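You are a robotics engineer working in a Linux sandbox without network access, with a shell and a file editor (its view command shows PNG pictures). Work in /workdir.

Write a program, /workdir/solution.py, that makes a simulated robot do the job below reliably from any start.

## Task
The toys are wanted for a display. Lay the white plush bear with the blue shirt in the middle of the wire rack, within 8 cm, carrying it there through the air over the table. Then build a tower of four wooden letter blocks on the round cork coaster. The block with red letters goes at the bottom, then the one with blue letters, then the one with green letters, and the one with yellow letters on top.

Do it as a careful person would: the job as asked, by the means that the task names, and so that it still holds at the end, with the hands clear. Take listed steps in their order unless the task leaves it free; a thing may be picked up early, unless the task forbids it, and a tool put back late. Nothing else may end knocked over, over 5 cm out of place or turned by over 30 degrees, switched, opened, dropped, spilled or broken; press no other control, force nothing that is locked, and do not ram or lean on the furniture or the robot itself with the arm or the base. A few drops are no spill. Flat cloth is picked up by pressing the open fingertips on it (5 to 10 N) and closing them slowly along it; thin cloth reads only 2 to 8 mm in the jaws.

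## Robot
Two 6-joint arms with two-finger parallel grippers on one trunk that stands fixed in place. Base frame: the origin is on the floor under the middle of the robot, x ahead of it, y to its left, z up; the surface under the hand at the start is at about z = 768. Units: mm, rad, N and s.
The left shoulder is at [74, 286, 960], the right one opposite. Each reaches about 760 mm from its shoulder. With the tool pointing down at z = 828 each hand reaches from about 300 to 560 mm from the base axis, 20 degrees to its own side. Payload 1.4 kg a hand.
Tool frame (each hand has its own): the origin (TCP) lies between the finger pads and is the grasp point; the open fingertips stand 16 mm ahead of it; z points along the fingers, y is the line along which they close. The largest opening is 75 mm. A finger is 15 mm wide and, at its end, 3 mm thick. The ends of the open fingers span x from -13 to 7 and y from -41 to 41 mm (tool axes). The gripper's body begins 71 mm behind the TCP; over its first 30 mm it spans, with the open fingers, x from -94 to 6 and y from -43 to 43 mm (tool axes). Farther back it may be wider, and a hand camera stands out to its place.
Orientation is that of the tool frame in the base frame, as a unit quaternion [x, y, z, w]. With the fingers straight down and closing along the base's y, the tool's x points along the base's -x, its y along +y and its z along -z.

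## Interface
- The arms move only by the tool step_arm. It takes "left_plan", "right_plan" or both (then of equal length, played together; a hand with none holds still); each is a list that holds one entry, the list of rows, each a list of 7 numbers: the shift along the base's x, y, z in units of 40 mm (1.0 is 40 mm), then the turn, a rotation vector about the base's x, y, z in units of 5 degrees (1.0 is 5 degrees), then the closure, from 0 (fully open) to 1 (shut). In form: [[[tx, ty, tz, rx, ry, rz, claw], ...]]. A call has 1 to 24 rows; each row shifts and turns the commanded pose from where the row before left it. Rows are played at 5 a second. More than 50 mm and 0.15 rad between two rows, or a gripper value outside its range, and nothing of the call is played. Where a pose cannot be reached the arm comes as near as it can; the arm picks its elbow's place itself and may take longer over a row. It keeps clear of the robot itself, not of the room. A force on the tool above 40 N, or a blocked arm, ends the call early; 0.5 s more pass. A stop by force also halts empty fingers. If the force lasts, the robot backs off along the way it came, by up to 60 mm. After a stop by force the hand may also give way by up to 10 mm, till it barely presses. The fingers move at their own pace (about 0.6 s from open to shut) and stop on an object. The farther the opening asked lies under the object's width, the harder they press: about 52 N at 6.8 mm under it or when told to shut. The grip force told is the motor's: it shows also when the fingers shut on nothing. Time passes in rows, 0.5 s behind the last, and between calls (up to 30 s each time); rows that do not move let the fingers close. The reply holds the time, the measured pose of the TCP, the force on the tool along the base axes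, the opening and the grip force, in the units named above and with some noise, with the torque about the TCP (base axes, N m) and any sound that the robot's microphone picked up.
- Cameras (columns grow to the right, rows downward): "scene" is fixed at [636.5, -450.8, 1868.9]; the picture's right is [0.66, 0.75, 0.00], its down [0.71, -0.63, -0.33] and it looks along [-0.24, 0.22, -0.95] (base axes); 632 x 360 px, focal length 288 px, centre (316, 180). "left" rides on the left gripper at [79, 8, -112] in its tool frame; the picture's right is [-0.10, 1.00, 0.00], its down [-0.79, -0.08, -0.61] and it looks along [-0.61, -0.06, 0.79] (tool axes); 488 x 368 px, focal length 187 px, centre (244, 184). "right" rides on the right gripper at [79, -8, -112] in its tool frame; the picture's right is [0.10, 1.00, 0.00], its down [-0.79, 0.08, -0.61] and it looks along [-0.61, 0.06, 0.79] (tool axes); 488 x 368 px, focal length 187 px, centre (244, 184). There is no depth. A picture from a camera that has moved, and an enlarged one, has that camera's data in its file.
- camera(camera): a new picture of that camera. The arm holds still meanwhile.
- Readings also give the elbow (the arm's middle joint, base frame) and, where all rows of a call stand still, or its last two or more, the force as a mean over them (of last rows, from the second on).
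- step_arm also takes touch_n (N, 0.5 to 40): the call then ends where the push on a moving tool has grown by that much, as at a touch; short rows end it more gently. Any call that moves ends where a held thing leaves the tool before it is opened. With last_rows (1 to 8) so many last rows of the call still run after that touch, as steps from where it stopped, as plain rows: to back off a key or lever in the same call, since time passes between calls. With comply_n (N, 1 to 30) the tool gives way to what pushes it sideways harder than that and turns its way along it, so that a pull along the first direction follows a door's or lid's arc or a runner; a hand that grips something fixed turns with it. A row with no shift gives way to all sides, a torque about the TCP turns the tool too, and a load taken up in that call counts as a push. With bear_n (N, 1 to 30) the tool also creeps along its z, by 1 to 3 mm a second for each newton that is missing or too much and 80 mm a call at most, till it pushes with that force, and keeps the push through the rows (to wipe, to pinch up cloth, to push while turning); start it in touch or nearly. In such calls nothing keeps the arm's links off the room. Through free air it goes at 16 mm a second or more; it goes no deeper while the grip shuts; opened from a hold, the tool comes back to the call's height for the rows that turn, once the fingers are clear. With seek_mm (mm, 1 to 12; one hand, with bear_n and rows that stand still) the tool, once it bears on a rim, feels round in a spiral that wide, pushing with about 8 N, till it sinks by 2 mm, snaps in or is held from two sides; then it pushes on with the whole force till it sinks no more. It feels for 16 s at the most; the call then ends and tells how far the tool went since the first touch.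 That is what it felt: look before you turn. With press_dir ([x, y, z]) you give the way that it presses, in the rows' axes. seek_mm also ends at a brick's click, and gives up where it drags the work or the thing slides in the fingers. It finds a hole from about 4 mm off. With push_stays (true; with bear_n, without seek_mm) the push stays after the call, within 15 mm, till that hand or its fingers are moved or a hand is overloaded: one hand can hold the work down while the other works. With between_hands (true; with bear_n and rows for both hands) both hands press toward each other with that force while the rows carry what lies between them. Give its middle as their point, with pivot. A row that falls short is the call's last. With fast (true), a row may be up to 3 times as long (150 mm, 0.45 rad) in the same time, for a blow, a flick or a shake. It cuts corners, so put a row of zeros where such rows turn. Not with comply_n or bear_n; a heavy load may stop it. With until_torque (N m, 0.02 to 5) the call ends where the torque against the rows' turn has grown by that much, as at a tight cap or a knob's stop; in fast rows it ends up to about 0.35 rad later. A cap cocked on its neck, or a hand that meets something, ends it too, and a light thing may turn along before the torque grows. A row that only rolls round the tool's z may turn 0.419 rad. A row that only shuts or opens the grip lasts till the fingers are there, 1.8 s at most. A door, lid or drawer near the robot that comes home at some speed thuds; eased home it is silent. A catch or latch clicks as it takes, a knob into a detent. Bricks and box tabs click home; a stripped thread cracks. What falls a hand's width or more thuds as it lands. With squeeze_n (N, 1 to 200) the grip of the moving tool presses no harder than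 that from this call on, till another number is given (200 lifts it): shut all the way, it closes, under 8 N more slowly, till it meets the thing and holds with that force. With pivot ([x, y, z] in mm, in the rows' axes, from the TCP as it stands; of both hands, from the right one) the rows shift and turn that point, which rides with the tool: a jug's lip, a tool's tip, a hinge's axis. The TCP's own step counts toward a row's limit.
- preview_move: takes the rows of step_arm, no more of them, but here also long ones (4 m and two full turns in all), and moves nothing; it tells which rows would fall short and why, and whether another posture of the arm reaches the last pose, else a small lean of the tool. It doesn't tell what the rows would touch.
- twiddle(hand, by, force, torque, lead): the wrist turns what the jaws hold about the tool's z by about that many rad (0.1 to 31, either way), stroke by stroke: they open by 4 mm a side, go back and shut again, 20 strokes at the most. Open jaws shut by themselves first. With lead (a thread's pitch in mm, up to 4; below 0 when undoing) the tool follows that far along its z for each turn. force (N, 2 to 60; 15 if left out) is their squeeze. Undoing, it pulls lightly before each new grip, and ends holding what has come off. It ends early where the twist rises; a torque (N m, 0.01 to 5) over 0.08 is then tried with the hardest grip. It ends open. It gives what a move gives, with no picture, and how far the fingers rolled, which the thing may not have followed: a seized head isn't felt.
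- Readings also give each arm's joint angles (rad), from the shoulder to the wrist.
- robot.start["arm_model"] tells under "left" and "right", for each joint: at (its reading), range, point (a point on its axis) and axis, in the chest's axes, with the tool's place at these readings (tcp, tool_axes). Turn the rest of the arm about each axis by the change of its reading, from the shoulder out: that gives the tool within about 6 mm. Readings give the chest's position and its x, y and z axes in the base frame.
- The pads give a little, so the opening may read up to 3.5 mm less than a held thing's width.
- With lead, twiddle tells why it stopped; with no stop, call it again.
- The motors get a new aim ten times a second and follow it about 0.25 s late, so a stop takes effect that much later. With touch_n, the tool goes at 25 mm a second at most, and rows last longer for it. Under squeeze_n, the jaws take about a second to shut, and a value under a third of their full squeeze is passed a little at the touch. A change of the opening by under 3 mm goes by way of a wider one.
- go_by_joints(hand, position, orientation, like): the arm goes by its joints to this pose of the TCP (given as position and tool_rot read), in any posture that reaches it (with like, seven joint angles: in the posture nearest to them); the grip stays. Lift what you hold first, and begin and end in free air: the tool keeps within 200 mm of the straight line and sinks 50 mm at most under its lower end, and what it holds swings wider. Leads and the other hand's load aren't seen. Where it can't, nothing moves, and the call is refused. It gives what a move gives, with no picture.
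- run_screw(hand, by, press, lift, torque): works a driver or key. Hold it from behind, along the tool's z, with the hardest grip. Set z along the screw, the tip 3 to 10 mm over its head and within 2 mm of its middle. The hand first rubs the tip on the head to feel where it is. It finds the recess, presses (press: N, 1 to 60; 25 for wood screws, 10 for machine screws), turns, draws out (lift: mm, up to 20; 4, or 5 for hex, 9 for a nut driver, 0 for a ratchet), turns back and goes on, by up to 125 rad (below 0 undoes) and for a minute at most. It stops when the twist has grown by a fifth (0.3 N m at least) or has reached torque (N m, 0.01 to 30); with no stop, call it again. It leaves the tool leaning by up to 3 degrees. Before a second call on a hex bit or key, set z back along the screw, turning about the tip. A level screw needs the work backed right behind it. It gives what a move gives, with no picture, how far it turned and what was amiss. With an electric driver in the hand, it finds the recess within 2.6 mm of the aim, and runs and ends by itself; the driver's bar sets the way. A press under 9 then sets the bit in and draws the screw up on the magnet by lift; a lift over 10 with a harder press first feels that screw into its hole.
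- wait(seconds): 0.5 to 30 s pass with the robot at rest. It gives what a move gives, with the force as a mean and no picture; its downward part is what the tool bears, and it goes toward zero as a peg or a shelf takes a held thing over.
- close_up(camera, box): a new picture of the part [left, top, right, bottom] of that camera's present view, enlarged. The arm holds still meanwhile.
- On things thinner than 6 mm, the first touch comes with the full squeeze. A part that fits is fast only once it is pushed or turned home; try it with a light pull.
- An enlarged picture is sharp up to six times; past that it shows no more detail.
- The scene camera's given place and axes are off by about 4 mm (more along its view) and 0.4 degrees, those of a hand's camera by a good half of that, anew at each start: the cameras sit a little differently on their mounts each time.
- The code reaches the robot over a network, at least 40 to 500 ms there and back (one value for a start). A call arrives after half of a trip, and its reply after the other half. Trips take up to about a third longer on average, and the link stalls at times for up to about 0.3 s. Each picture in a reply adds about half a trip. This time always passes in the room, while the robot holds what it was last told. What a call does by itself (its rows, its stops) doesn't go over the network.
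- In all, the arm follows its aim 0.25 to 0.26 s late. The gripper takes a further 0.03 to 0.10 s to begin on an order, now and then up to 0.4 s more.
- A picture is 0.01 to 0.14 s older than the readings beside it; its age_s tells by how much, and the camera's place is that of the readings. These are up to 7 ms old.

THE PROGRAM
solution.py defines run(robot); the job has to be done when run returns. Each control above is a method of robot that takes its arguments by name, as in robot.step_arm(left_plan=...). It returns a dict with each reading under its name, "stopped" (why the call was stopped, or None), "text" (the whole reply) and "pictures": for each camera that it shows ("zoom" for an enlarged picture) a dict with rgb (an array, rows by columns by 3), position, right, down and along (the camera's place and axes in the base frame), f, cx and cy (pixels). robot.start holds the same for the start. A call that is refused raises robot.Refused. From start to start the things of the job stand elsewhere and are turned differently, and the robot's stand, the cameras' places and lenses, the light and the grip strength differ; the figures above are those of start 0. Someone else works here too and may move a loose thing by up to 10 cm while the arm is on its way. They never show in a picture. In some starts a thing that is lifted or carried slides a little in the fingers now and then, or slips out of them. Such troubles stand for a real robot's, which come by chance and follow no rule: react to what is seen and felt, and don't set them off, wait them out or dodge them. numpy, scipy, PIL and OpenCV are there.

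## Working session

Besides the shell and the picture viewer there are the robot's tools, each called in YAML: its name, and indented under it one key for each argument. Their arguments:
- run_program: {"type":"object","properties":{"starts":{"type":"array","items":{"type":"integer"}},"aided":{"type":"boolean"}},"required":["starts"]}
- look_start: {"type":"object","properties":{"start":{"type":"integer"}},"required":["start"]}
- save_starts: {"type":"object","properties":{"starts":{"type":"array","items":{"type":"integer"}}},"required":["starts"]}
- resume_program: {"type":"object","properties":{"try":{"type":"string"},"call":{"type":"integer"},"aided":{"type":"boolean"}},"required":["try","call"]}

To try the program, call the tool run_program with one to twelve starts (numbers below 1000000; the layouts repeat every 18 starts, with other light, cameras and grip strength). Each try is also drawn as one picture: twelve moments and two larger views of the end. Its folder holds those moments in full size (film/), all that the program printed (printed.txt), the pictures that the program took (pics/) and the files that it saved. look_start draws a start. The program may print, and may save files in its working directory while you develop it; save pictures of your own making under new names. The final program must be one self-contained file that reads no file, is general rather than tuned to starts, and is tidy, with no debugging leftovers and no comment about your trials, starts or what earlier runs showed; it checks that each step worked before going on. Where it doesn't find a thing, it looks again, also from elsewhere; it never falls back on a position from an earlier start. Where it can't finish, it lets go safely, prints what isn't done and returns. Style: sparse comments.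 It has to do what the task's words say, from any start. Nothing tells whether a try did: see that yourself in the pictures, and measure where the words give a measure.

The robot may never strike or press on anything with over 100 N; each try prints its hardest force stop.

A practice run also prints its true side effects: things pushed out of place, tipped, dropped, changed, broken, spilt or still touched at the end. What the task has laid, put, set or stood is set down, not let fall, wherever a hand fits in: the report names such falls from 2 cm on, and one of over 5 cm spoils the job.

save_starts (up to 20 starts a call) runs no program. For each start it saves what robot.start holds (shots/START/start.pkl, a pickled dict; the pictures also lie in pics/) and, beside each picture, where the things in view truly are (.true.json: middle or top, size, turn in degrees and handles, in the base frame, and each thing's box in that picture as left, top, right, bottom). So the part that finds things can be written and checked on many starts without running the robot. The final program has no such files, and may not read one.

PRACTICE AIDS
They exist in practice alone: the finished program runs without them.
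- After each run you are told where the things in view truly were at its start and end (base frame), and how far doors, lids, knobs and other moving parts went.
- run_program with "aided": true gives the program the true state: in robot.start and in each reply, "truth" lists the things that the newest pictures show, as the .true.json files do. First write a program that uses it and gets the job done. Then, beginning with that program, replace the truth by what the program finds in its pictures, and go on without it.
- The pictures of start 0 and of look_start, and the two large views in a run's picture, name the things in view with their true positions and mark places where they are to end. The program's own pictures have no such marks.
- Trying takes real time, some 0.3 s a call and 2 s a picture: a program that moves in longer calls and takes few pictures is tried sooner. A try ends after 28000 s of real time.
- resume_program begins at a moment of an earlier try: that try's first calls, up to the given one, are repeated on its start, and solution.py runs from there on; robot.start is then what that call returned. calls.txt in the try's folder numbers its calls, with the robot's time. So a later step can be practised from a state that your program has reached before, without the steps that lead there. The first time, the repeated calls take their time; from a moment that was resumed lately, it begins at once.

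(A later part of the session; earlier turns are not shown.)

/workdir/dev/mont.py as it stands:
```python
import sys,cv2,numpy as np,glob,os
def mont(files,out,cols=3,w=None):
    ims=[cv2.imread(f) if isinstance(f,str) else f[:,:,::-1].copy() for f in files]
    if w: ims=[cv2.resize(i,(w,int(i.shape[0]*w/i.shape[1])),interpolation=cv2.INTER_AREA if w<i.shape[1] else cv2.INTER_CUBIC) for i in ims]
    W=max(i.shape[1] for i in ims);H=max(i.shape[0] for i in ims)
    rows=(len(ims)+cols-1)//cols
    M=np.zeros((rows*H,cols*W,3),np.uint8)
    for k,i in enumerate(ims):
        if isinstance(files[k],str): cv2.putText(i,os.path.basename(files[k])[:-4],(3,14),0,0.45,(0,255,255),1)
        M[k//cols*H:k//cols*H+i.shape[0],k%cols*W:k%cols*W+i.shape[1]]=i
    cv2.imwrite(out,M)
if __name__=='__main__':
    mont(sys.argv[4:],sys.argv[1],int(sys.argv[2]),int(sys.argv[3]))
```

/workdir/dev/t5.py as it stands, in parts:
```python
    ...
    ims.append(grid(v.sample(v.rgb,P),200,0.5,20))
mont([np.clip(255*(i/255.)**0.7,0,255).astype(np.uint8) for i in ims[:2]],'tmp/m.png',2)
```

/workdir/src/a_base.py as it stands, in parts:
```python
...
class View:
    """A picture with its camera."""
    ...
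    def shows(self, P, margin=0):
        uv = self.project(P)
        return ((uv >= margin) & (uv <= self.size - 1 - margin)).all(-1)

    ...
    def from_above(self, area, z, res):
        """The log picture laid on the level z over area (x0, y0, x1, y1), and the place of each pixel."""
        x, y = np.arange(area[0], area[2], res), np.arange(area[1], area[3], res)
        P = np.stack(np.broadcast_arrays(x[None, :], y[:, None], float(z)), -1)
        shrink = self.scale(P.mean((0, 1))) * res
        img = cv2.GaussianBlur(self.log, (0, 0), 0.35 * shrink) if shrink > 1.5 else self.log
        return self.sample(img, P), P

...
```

run_program:
  starts: [0,1,2,3,4,5,6,7,8]
  aided: true

```text
start 0: the program ran to its end; ended at 7 s after 12 calls; force stops 0; side effects: none; picture: runs/006_start0/film.png
truly, at the start (base frame, mm): plush toy middle [337.0, -253.0, 797.0]; wire rack top [386.0, -558.0, 778.0], turned -50.0 degrees; letter block middle [256.0, 40.0, 785.0], turned 109.0 degrees; coaster top [285.0, -70.0, 774.0], turned -36.0 degrees; letter block middle [471.0, -187.0, 785.0], turned 33.0 degrees; letter block middle [422.0, 109.0, 785.0], turned 51.0 degrees; letter block middle [416.0, 13.0, 785.0], turned 25.0 degrees; coaster middle [285.0, -70.0, 771.0], turned -36.0 degrees; wire rack middle [386.0, -558.0, 823.0], turned -51.0 degrees
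truly, at the end (base frame, mm): plush toy middle [337.0, -253.0, 797.0]; wire rack top [386.0, -558.0, 778.0], turned -50.0 degrees; letter block middle [256.0, 40.0, 785.0], turned 109.0 degrees; coaster top [285.0, -70.0, 774.0], turned -36.0 degrees; letter block middle [471.0, -187.0, 785.0], turned 33.0 degrees; letter block middle [422.0, 109.0, 785.0], turned 51.0 degrees; letter block middle [416.0, 13.0, 785.0], turned 25.0 degrees; wire rack middle [386.0, -558.0, 823.0], turned -51.0 degrees
4.48355188971655 6
2.5308362961584354 4

start 1: the program ran to its end; ended at 6 s after 12 calls; force stops 0; side effects: none; picture: runs/006_start1/film.png
truly, at the start (base frame, mm): plush toy middle [387.0, -203.0, 797.0]; wire rack top [518.0, -499.0, 778.0], turned -172.0 degrees; letter block middle [391.0, 226.0, 785.0], turned -156.0 degrees; coaster top [369.0, -32.0, 774.0], turned -31.0 degrees; letter block middle [497.0, -93.0, 785.0], turned 8.0 degrees; letter block middle [506.0, 116.0, 785.0], turned 76.0 degrees; letter block middle [543.0, -9.0, 785.0], turned 163.0 degrees; coaster middle [369.0, -32.0, 771.0], turned -31.0 degrees
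truly, at the end (base frame, mm): plush toy middle [387.0, -203.0, 797.0]; wire rack top [518.0, -499.0, 778.0], turned -172.0 degrees; letter block middle [391.0, 226.0, 785.0], turned -156.0 degrees; coaster top [369.0, -32.0, 774.0], turned -31.0 degrees; letter block middle [497.0, -93.0, 785.0], turned 8.0 degrees; letter block middle [506.0, 116.0, 785.0], turned 76.0 degrees; letter block middle [543.0, -9.0, 785.0], turned 163.0 degrees
3.2623887932508753 6
2.1517870098715277 4

start 2: the program ran to its end; ended at 7 s after 12 calls; force stops 0; side effects: none; picture: runs/006_start2/film.png
truly, at the start (base frame, mm): plush toy middle [337.0, -203.0, 797.0]; wire rack top [453.0, -496.0, 778.0], turned -117.0 degrees; letter block middle [328.0, 166.0, 785.0], turned -42.0 degrees; coaster top [300.0, -45.0, 774.0], turned -169.0 degrees; letter block middle [431.0, -80.0, 785.0], turned 160.0 degrees; letter block middle [457.0, 224.0, 785.0], turned 42.0 degrees; letter block middle [485.0, 38.0, 785.0], turned -67.0 degrees; coaster middle [300.0, -45.0, 771.0], turned -169.0 degrees; wire rack middle [453.0, -496.0, 823.0], turned -118.0 degrees
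truly, at the end (base frame, mm): plush toy middle [337.0, -203.0, 797.0]; wire rack top [453.0, -496.0, 778.0], turned -117.0 degrees; letter block middle [328.0, 166.0, 785.0], turned -42.0 degrees; coaster top [300.0, -45.0, 774.0], turned -169.0 degrees; letter block middle [431.0, -80.0, 785.0], turned 160.0 degrees; letter block middle [457.0, 224.0, 785.0], turned 42.0 degrees; letter block middle [485.0, 38.0, 785.0], turned -67.0 degrees; wire rack middle [453.0, -496.0, 823.0], turned -118.0 degrees
4.100984740981952 6
2.7697663173409923 4

start 3: the program ran to its end; ended at 8 s after 8 calls; force stops 0; side effects: none; picture: runs/006_start3/film.png
truly, at the start (base frame, mm): plush toy middle [337.0, -253.0, 797.0]; wire rack top [399.0, -613.0, 778.0], turned 91.0 degrees; letter block middle [257.0, 33.0, 785.0], turned 51.0 degrees; coaster top [336.0, -115.0, 774.0], turned 2.0 degrees; letter block middle [481.0, -187.0, 785.0], turned -4.0 degrees; letter block middle [414.0, -25.0, 785.0], turned -2.0 degrees; letter block middle [492.0, -90.0, 785.0], turned -15.0 degrees; coaster middle [336.0, -115.0, 771.0], turned 2.0 degrees; wire rack middle [399.0, -613.0, 823.0], turned 90.0 degrees
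truly, at the end (base frame, mm): plush toy middle [337.0, -253.0, 797.0]; wire rack top [399.0, -613.0, 778.0], turned 91.0 degrees; letter block middle [257.0, 33.0, 785.0], turned 51.0 degrees; coaster top [336.0, -115.0, 774.0], turned 2.0 degrees; letter block middle [481.0, -187.0, 785.0], turned -4.0 degrees; letter block middle [414.0, -25.0, 785.0], turned -2.0 degrees; letter block middle [492.0, -90.0, 785.0], turned -15.0 degrees; wire rack middle [399.0, -613.0, 823.0], turned 90.0 degrees
2.591297474949807 4
1.6314279672714318 2

start 4: the program ran to its end; ended at 8 s after 10 calls; force stops 0; side effects: none; picture: runs/006_start4/film.png
truly, at the start (base frame, mm): plush toy middle [337.0, -253.0, 797.0]; wire rack top [399.0, -571.0, 778.0], turned 52.0 degrees; letter block middle [299.0, 99.0, 785.0], turned -127.0 degrees; coaster top [309.0, -63.0, 774.0], turned -143.0 degrees; letter block middle [493.0, -183.0, 785.0], turned 144.0 degrees; letter block middle [395.0, 64.0, 785.0], turned 127.0 degrees; letter block middle [486.0, -77.0, 785.0], turned 61.0 degrees; coaster middle [309.0, -63.0, 771.0], turned -143.0 degrees; wire rack middle [399.0, -571.0, 823.0], turned 51.0 degrees
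truly, at the end (base frame, mm): plush toy middle [337.0, -253.0, 797.0]; wire rack top [399.0, -571.0, 778.0], turned 52.0 degrees; letter block middle [299.0, 99.0, 785.0], turned -127.0 degrees; coaster top [309.0, -63.0, 774.0], turned -143.0 degrees; letter block middle [493.0, -183.0, 785.0], turned 144.0 degrees; letter block middle [395.0, 64.0, 785.0], turned 127.0 degrees; letter block middle [486.0, -77.0, 785.0], turned 61.0 degrees; wire rack middle [399.0, -571.0, 823.0], turned 51.0 degrees
2.61677149085103 6
1.6370460283187358 2

start 5: the program ran to its end; ended at 6 s after 8 calls; force stops 0; side effects: none; picture: runs/006_start5/film.png
truly, at the start (base frame, mm): plush toy middle [287.0, -203.0, 797.0]; wire rack top [407.0, -500.0, 778.0], turned -40.0 degrees; letter block middle [208.0, 109.0, 785.0], turned 27.0 degrees; coaster top [243.0, -34.0, 774.0], turned -146.0 degrees; letter block middle [361.0, -63.0, 785.0], turned 1.0 degrees; letter block middle [341.0, 204.0, 785.0], turned 123.0 degrees; letter block middle [389.0, 27.0, 785.0], turned 140.0 degrees; coaster middle [243.0, -34.0, 771.0], turned -146.0 degrees; wire rack middle [407.0, -500.0, 823.0], turned -42.0 degrees; network plug A middle [711.0, -57.0, 774.0], turned 110.0 degrees
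truly, at the end (base frame, mm): plush toy middle [287.0, -203.0, 797.0]; wire rack top [407.0, -500.0, 778.0], turned -40.0 degrees; letter block middle [208.0, 109.0, 785.0], turned 27.0 degrees; coaster top [243.0, -34.0, 774.0], turned -146.0 degrees; letter block middle [361.0, -63.0, 785.0], turned 1.0 degrees; letter block middle [341.0, 204.0, 785.0], turned 123.0 degrees; letter block middle [389.0, 27.0, 785.0], turned 140.0 degrees; wire rack middle [407.0, -500.0, 823.0], turned -42.0 degrees
2.66461932192764 4
1.7043772195662037 2

start 6: the program ran to its end; ended at 6 s after 10 calls; force stops 0; side effects: none; picture: runs/006_start6/film.png
truly, at the start (base frame, mm): plush toy middle [337.0, -203.0, 797.0]; wire rack top [451.0, -509.0, 778.0], turned 60.0 degrees; letter block middle [290.0, 107.0, 785.0], turned -36.0 degrees; coaster top [287.0, -37.0, 774.0], turned 65.0 degrees; letter block middle [463.0, -111.0, 785.0], turned 142.0 degrees; letter block middle [333.0, 175.0, 785.0], turned 151.0 degrees; letter block middle [445.0, -18.0, 785.0], turned 62.0 degrees; coaster middle [287.0, -37.0, 771.0], turned 65.0 degrees; wire rack middle [451.0, -509.0, 823.0], turned 59.0 degrees
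truly, at the end (base frame, mm): plush toy middle [337.0, -203.0, 797.0]; wire rack top [451.0, -509.0, 778.0], turned 60.0 degrees; letter block middle [290.0, 107.0, 785.0], turned -36.0 degrees; coaster top [287.0, -37.0, 774.0], turned 65.0 degrees; letter block middle [463.0, -111.0, 785.0], turned 142.0 degrees; letter block middle [333.0, 175.0, 785.0], turned 151.0 degrees; letter block middle [445.0, -18.0, 785.0], turned 62.0 degrees; wire rack middle [451.0, -509.0, 823.0], turned 59.0 degrees
3.3055215211636764 6
2.168062877646087 2

start 7: the program ran to its end; ended at 6 s after 8 calls; force stops 0; side effects: none; picture: runs/006_start7/film.png
truly, at the start (base frame, mm): plush toy middle [387.0, -203.0, 797.0]; wire rack top [441.0, -510.0, 778.0], turned -142.0 degrees; letter block middle [334.0, 159.0, 785.0], turned 166.0 degrees; coaster top [367.0, -47.0, 774.0], turned -71.0 degrees; letter block middle [515.0, -134.0, 785.0], turned 40.0 degrees; letter block middle [462.0, 102.0, 785.0], turned 120.0 degrees; letter block middle [489.0, 23.0, 785.0], turned 173.0 degrees; coaster middle [367.0, -47.0, 771.0], turned -71.0 degrees; wire rack middle [441.0, -510.0, 823.0], turned -143.0 degrees
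truly, at the end (base frame, mm): plush toy middle [387.0, -203.0, 797.0]; wire rack top [441.0, -510.0, 778.0], turned -142.0 degrees; letter block middle [334.0, 159.0, 785.0], turned 166.0 degrees; coaster top [367.0, -47.0, 774.0], turned -71.0 degrees; letter block middle [515.0, -134.0, 785.0], turned 40.0 degrees; letter block middle [462.0, 102.0, 785.0], turned 120.0 degrees; letter block middle [489.0, 23.0, 785.0], turned 173.0 degrees; wire rack middle [441.0, -510.0, 823.0], turned -143.0 degrees
2.553262632279482 4
1.6228753490653443 2

start 8: the program ran to its end; ended at 9 s after 10 calls; force stops 0; side effects: none; picture: runs/006_start8/film.png
truly, at the start (base frame, mm): plush toy middle [337.0, -203.0, 797.0]; wire rack top [418.0, -591.0, 778.0], turned 178.0 degrees; letter block middle [270.0, 115.0, 785.0], turned 7.0 degrees; coaster top [280.0, -41.0, 774.0], turned 114.0 degrees; letter block middle [482.0, -52.0, 785.0], turned 50.0 degrees; letter block middle [334.0, 104.0, 785.0], turned -177.0 degrees; letter block middle [475.0, 21.0, 785.0], turned 117.0 degrees; coaster middle [280.0, -41.0, 771.0], turned 114.0 degrees
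truly, at the end (base frame, mm): plush toy middle [337.0, -203.0, 797.0]; wire rack top [418.0, -591.0, 778.0], turned 178.0 degrees; letter block middle [270.0, 115.0, 785.0], turned 7.0 degrees; coaster top [280.0, -41.0, 774.0], turned 114.0 degrees; letter block middle [482.0, -52.0, 785.0], turned 50.0 degrees; letter block middle [334.0, 104.0, 785.0], turned -177.0 degrees; letter block middle [475.0, 21.0, 785.0], turned 117.0 degrees; wire rack middle [418.0, -591.0, 823.0], turned 176.0 degrees
2.7818091737452577 4
2.10259956848823 4
```

run_program:
  starts: [27,28,29,30,31,32,33,34,35]
  aided: true

```text
start 27: the program ran to its end; ended at 6 s after 12 calls; force stops 0; side effects: none; picture: runs/007_start27/film.png
truly, at the start (base frame, mm): plush toy middle [337.0, -253.0, 797.0]; wire rack top [398.0, -540.0, 778.0], turned 80.0 degrees; letter block middle [373.0, 196.0, 785.0], turned -17.0 degrees; coaster top [314.0, -16.0, 774.0], turned 103.0 degrees; letter block middle [424.0, -142.0, 785.0], turned 39.0 degrees; letter block middle [434.0, 116.0, 785.0], turned 35.0 degrees; letter block middle [454.0, 38.0, 785.0], turned 81.0 degrees; coaster middle [314.0, -16.0, 771.0], turned 103.0 degrees; wire rack middle [398.0, -540.0, 823.0], turned 79.0 degrees
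truly, at the end (base frame, mm): plush toy middle [337.0, -253.0, 797.0]; wire rack top [398.0, -540.0, 778.0], turned 80.0 degrees; letter block middle [373.0, 196.0, 785.0], turned -17.0 degrees; coaster top [314.0, -16.0, 774.0], turned 103.0 degrees; letter block middle [424.0, -142.0, 785.0], turned 39.0 degrees; letter block middle [434.0, 116.0, 785.0], turned 35.0 degrees; letter block middle [454.0, 38.0, 785.0], turned 81.0 degrees; wire rack middle [398.0, -540.0, 823.0], turned 79.0 degrees
4.172515264235823 6
2.4217967988484626 4

start 28: the program ran to its end; ended at 8 s after 10 calls; force stops 0; side effects: none; picture: runs/007_start28/film.png
truly, at the start (base frame, mm): plush toy middle [287.0, -253.0, 797.0]; wire rack top [456.0, -557.0, 778.0], turned 113.0 degrees; letter block middle [292.0, 75.0, 785.0], turned 90.0 degrees; coaster top [249.0, -84.0, 774.0], turned -37.0 degrees; letter block middle [422.0, -188.0, 785.0], turned -25.0 degrees; letter block middle [348.0, 82.0, 785.0], turned -2.0 degrees; letter block middle [406.0, -11.0, 785.0], turned 81.0 degrees; coaster middle [249.0, -84.0, 771.0], turned -37.0 degrees; wire rack middle [456.0, -557.0, 823.0], turned 111.0 degrees; network plug A middle [711.0, -107.0, 774.0], turned 110.0 degrees
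truly, at the end (base frame, mm): plush toy middle [287.0, -253.0, 797.0]; wire rack top [456.0, -557.0, 778.0], turned 113.0 degrees; letter block middle [292.0, 75.0, 785.0], turned 90.0 degrees; coaster top [249.0, -84.0, 774.0], turned -37.0 degrees; letter block middle [422.0, -188.0, 785.0], turned -25.0 degrees; letter block middle [348.0, 82.0, 785.0], turned -2.0 degrees; letter block middle [406.0, -11.0, 785.0], turned 81.0 degrees; wire rack middle [456.0, -557.0, 823.0], turned 111.0 degrees
3.2775090704550527 6
2.103273006746242 2

start 29: the program ran to its end; ended at 6 s after 10 calls; force stops 0; side effects: none; picture: runs/007_start29/film.png
truly, at the start (base frame, mm): plush toy middle [337.0, -253.0, 797.0]; wire rack top [373.0, -536.0, 778.0], turned 174.0 degrees; letter block middle [366.0, 129.0, 785.0], turned 99.0 degrees; coaster top [324.0, -110.0, 774.0], turned 8.0 degrees; letter block middle [448.0, -188.0, 785.0], turned 95.0 degrees; letter block middle [419.0, 49.0, 785.0], turned -127.0 degrees; letter block middle [494.0, 2.0, 785.0], turned 78.0 degrees; coaster middle [324.0, -110.0, 771.0], turned 8.0 degrees; wire rack middle [373.0, -536.0, 823.0], turned 173.0 degrees
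truly, at the end (base frame, mm): plush toy middle [337.0, -253.0, 797.0]; wire rack top [373.0, -536.0, 778.0], turned 174.0 degrees; letter block middle [366.0, 129.0, 785.0], turned 99.0 degrees; coaster top [324.0, -110.0, 774.0], turned 8.0 degrees; letter block middle [448.0, -188.0, 785.0], turned 95.0 degrees; letter block middle [419.0, 49.0, 785.0], turned -127.0 degrees; letter block middle [494.0, 2.0, 785.0], turned 78.0 degrees; wire rack middle [373.0, -536.0, 823.0], turned 173.0 degrees
2.3774206340147357 6
1.5790242939023553 2

start 30: the program ran to its end; ended at 7 s after 8 calls; force stops 0; side effects: none; picture: runs/007_start30/film.png
truly, at the start (base frame, mm): plush toy middle [337.0, -303.0, 797.0]; wire rack top [398.0, -647.0, 778.0], turned -17.0 degrees; letter block middle [296.0, 132.0, 785.0], turned -58.0 degrees; coaster top [305.0, -155.0, 774.0], turned 78.0 degrees; letter block middle [422.0, -134.0, 785.0], turned -146.0 degrees; letter block middle [422.0, 0.0, 785.0], turned -37.0 degrees; letter block middle [347.0, -52.0, 785.0], turned 80.0 degrees; coaster middle [305.0, -155.0, 771.0], turned 78.0 degrees; wire rack middle [398.0, -647.0, 823.0], turned -18.0 degrees
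truly, at the end (base frame, mm): plush toy middle [337.0, -303.0, 797.0]; wire rack top [398.0, -647.0, 778.0], turned -17.0 degrees; letter block middle [296.0, 132.0, 785.0], turned -58.0 degrees; coaster top [305.0, -155.0, 774.0], turned 78.0 degrees; letter block middle [422.0, -134.0, 785.0], turned -146.0 degrees; letter block middle [422.0, 0.0, 785.0], turned -37.0 degrees; letter block middle [347.0, -52.0, 785.0], turned 80.0 degrees; wire rack middle [398.0, -647.0, 823.0], turned -18.0 degrees
3.3420692617133025 4
2.08103389122132 2

start 31: the program ran to its end; ended at 8 s after 11 calls; force stops 0; side effects: none; picture: runs/007_start31/film.png
truly, at the start (base frame, mm): plush toy middle [287.0, -303.0, 797.0]; wire rack top [312.0, -651.0, 778.0], turned 88.0 degrees; letter block middle [249.0, 54.0, 785.0], turned 94.0 degrees; coaster top [277.0, -125.0, 774.0], turned -78.0 degrees; letter block middle [389.0, -263.0, 785.0], turned -67.0 degrees; letter block middle [436.0, -32.0, 785.0], turned 33.0 degrees; letter block middle [371.0, -120.0, 785.0], turned -178.0 degrees; coaster middle [277.0, -125.0, 771.0], turned -78.0 degrees; wire rack middle [312.0, -651.0, 823.0], turned 87.0 degrees
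truly, at the end (base frame, mm): plush toy middle [287.0, -303.0, 797.0]; wire rack top [312.0, -651.0, 778.0], turned 88.0 degrees; letter block middle [249.0, 54.0, 785.0], turned 94.0 degrees; coaster top [277.0, -125.0, 774.0], turned -78.0 degrees; letter block middle [389.0, -263.0, 785.0], turned -67.0 degrees; letter block middle [436.0, -32.0, 785.0], turned 33.0 degrees; letter block middle [371.0, -120.0, 785.0], turned -178.0 degrees; wire rack middle [312.0, -651.0, 823.0], turned 87.0 degrees
3.914859823526103 6
2.325784228992981 2

start 32: the program ran to its end; ended at 6 s after 8 calls; force stops 0; side effects: none; picture: runs/007_start32/film.png
truly, at the start (base frame, mm): plush toy middle [287.0, -203.0, 797.0]; wire rack top [357.0, -556.0, 778.0], turned -29.0 degrees; letter block middle [263.0, 142.0, 785.0], turned -135.0 degrees; coaster top [260.0, 29.0, 774.0], turned -179.0 degrees; letter block middle [318.0, -98.0, 785.0], turned 84.0 degrees; letter block middle [366.0, 209.0, 785.0], turned -128.0 degrees; letter block middle [433.0, 72.0, 785.0], turned 67.0 degrees; coaster middle [260.0, 29.0, 771.0], turned -179.0 degrees
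truly, at the end (base frame, mm): plush toy middle [287.0, -203.0, 797.0]; wire rack top [357.0, -556.0, 778.0], turned -29.0 degrees; letter block middle [263.0, 142.0, 785.0], turned -135.0 degrees; coaster top [260.0, 29.0, 774.0], turned -179.0 degrees; letter block middle [318.0, -98.0, 785.0], turned 84.0 degrees; letter block middle [366.0, 209.0, 785.0], turned -128.0 degrees; letter block middle [433.0, 72.0, 785.0], turned 67.0 degrees; wire rack middle [357.0, -556.0, 823.0], turned -31.0 degrees
2.1901265410054473 4
1.6870591703895705 2

start 33: the program ran to its end; ended at 8 s after 8 calls; force stops 0; side effects: none; picture: runs/007_start33/film.png
truly, at the start (base frame, mm): plush toy middle [337.0, -203.0, 797.0]; wire rack top [439.0, -546.0, 778.0], turned -49.0 degrees; letter block middle [306.0, 236.0, 785.0], turned -46.0 degrees; coaster top [342.0, -19.0, 774.0], turned -151.0 degrees; letter block middle [467.0, -39.0, 785.0], turned -128.0 degrees; letter block middle [404.0, 222.0, 785.0], turned 122.0 degrees; letter block middle [394.0, 104.0, 785.0], turned 55.0 degrees; coaster middle [342.0, -19.0, 771.0], turned -151.0 degrees
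truly, at the end (base frame, mm): plush toy middle [337.0, -203.0, 797.0]; wire rack top [439.0, -546.0, 778.0], turned -49.0 degrees; letter block middle [306.0, 236.0, 785.0], turned -46.0 degrees; coaster top [342.0, -19.0, 774.0], turned -151.0 degrees; letter block middle [467.0, -39.0, 785.0], turned -128.0 degrees; letter block middle [404.0, 222.0, 785.0], turned 122.0 degrees; letter block middle [394.0, 104.0, 785.0], turned 55.0 degrees; wire rack middle [439.0, -546.0, 823.0], turned -50.0 degrees
2.6242443542159664 4
1.7193222130363264 2

start 34: the program ran to its end; ended at 7 s after 10 calls; force stops 0; side effects: none; picture: runs/007_start34/film.png
truly, at the start (base frame, mm): plush toy middle [337.0, -203.0, 797.0]; wire rack top [450.0, -536.0, 778.0], turned 47.0 degrees; letter block middle [393.0, 44.0, 785.0], turned 32.0 degrees; coaster top [276.0, -63.0, 774.0], turned 94.0 degrees; letter block middle [447.0, -111.0, 785.0], turned -90.0 degrees; letter block middle [467.0, 200.0, 785.0], turned -174.0 degrees; letter block middle [463.0, 6.0, 785.0], turned -49.0 degrees; coaster middle [276.0, -63.0, 771.0], turned 94.0 degrees; wire rack middle [450.0, -536.0, 823.0], turned 46.0 degrees
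truly, at the end (base frame, mm): plush toy middle [337.0, -203.0, 797.0]; wire rack top [450.0, -536.0, 778.0], turned 47.0 degrees; letter block middle [393.0, 44.0, 785.0], turned 32.0 degrees; coaster top [276.0, -63.0, 774.0], turned 94.0 degrees; letter block middle [447.0, -111.0, 785.0], turned -90.0 degrees; letter block middle [467.0, 200.0, 785.0], turned -174.0 degrees; letter block middle [463.0, 6.0, 785.0], turned -49.0 degrees; wire rack middle [450.0, -536.0, 823.0], turned 46.0 degrees
3.3183382832843065 6
2.140929112134297 2

start 35: the program ran to its end; ended at 9 s after 10 calls; force stops 0; side effects: none; picture: runs/007_start35/film.png
truly, at the start (base frame, mm): plush toy middle [287.0, -203.0, 797.0]; wire rack top [434.0, -454.0, 778.0], turned 180.0 degrees; letter block middle [216.0, 198.0, 785.0], turned -104.0 degrees; coaster top [227.0, 82.0, 774.0], turned -172.0 degrees; letter block middle [394.0, -36.0, 785.0], turned 1.0 degrees; letter block middle [346.0, 145.0, 785.0], turned 69.0 degrees; letter block middle [318.0, 89.0, 785.0], turned -76.0 degrees; coaster middle [227.0, 82.0, 771.0], turned -172.0 degrees; wire rack middle [434.0, -454.0, 823.0], turned 179.0 degrees; network plug A middle [711.0, -57.0, 774.0], turned 110.0 degrees
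truly, at the end (base frame, mm): plush toy middle [287.0, -203.0, 797.0]; wire rack top [434.0, -454.0, 778.0], turned 180.0 degrees; letter block middle [216.0, 198.0, 785.0], turned -104.0 degrees; coaster top [227.0, 82.0, 774.0], turned -172.0 degrees; letter block middle [394.0, -36.0, 785.0], turned 1.0 degrees; letter block middle [346.0, 145.0, 785.0], turned 69.0 degrees; letter block middle [318.0, 89.0, 785.0], turned -76.0 degrees; wire rack middle [434.0, -454.0, 823.0], turned 179.0 degrees
3.480315310158539 6
2.2569944500879227 2
```

```bash
cd /workdir; cat > dev/data.py <<'EOF'
import pickle,glob,json,numpy as np
def scenes():
    for d in sorted(glob.glob('/workdir/runs/00[67]_start*'),key=lambda s:int(s.split('start')[1])):
        L=pickle.load(open(d+'/log.pkl','rb')); s=int(d.split('start')[1])
        T={}
        for t in L[-1]['truth']:
            p=t.get('top',t.get('centre'))
            if t['name'] in('wire rack','coaster') and 'top' not in t: continue
            T[(t['name'],tuple(p))]=dict(t,p=np.array(p))
        yield s,L[0]['pic'],L[1]['pic'],L[2]['pic'],list(T.values())
EOF
cat > dev/t6.py <<'EOF'
import sys; sys.path[:0]=['dev','src']
from a_base import *
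from data import *; from mont import mont
ims=[]
for s,w,b,r,T in scenes():
    v=View(b); lg,P=v.from_above((130,-420,670,400),790,2.)
    im=(np.exp(lg)-20).clip(0,255).astype(np.uint8); im[~v.shows(P)]=0
    cv2.putText(im,str(s),(5,20),0,0.7,(255,255,0),2); ims.append(im)
mont(ims,'tmp/m.png',6)
EOF
python3 dev/t6.py
```

```text
(no output)
```

View /workdir/tmp/m.png

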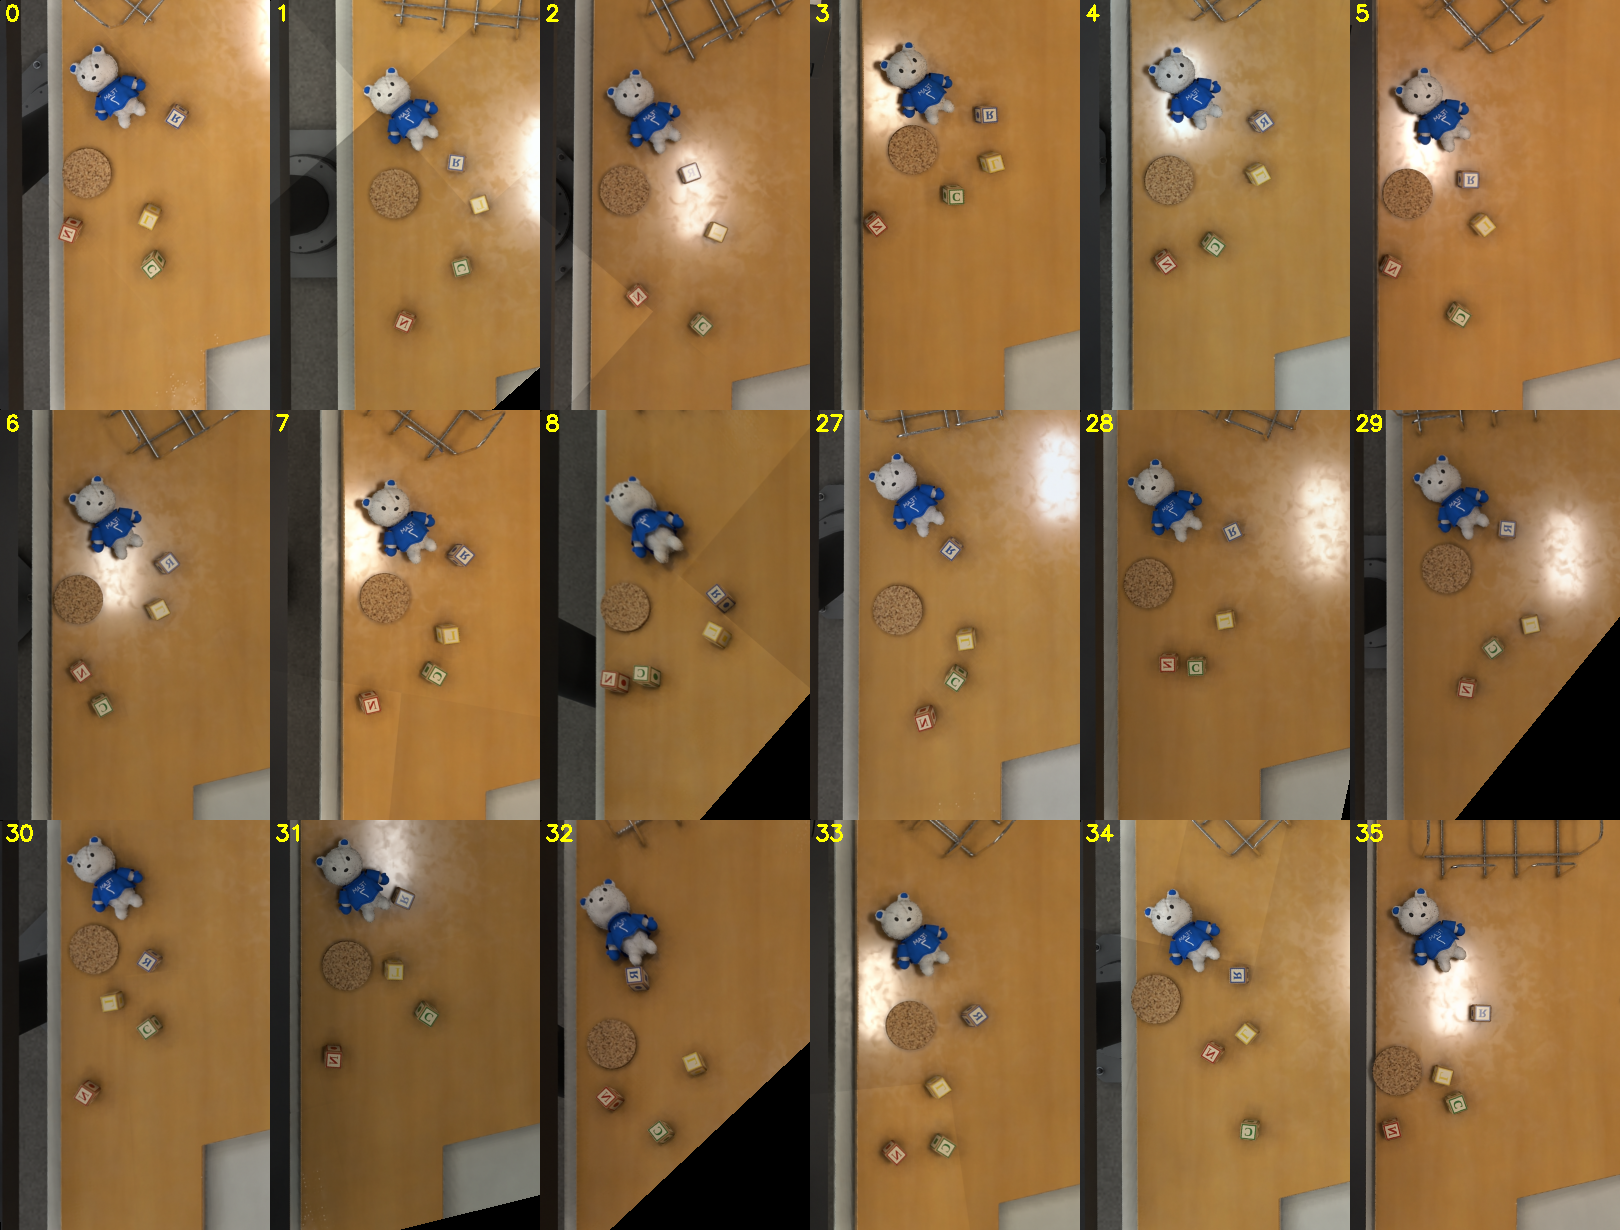

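```bash
cd /workdir; python3 -c "
import sys; sys.path.insert(0,'dev')
from mont import mont
import pickle
L=[pickle.load(open(f'runs/003_start{s}/log.pkl','rb')) for s in (0,2,3,13)]
print([e['tag'] for e in L[1]])
l=pickle.load(open(f'runs/005_start0/log.pkl','rb'))
import cv2
ims=[cv2.resize(pickle.load(open(f'shots/{s}/start.pkl','rb'))['pictures'][c]['rgb'][y:y+150,x:x+200],None,fx=2.4,fy=2.4,interpolation=cv2.INTER_CUBIC) for s,c,x,y in((0,'left',70,40),(2,'right',250,10),(5,'left',30,0))]
mont(ims+[cv2.resize([e['pic']['rgb'] for e in l if e['tag']=='bear'][0][y:y+200,x:x+266],None,fx=1.8,fy=1.8) for l,x,y in ((L[2],0,50),)],'tmp/m.png',4)
"
```

```text
['full', 'tile', 'tile', 'tile', 'tile', 'tile', 'tile', 'bear', 'block', 'block', 'block', 'block', 'rack', 'letter block 150 full', 'letter block 150 zoom', 'letter block 80 full', 'letter block 80 zoom', 'letter block 35 full', 'letter block 35 zoom', 'letter block 150 full', 'letter block 150 zoom', 'letter block 80 full', 'letter block 80 zoom', 'letter block 35 full', 'letter block 35 zoom', 'letter block 150 full', 'letter block 150 zoom', 'letter block 80 full', 'letter block 80 zoom', 'letter block 35 full', 'letter block 35 zoom', 'plush toy 150 full', 'plush toy 150 zoom', 'plush toy 90 full', 'plush toy 90 zoom', 'letter block 150 full', 'letter block 150 zoom', 'letter block 80 full', 'letter block 80 zoom', 'letter block 35 full', 'letter block 35 zoom']
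```

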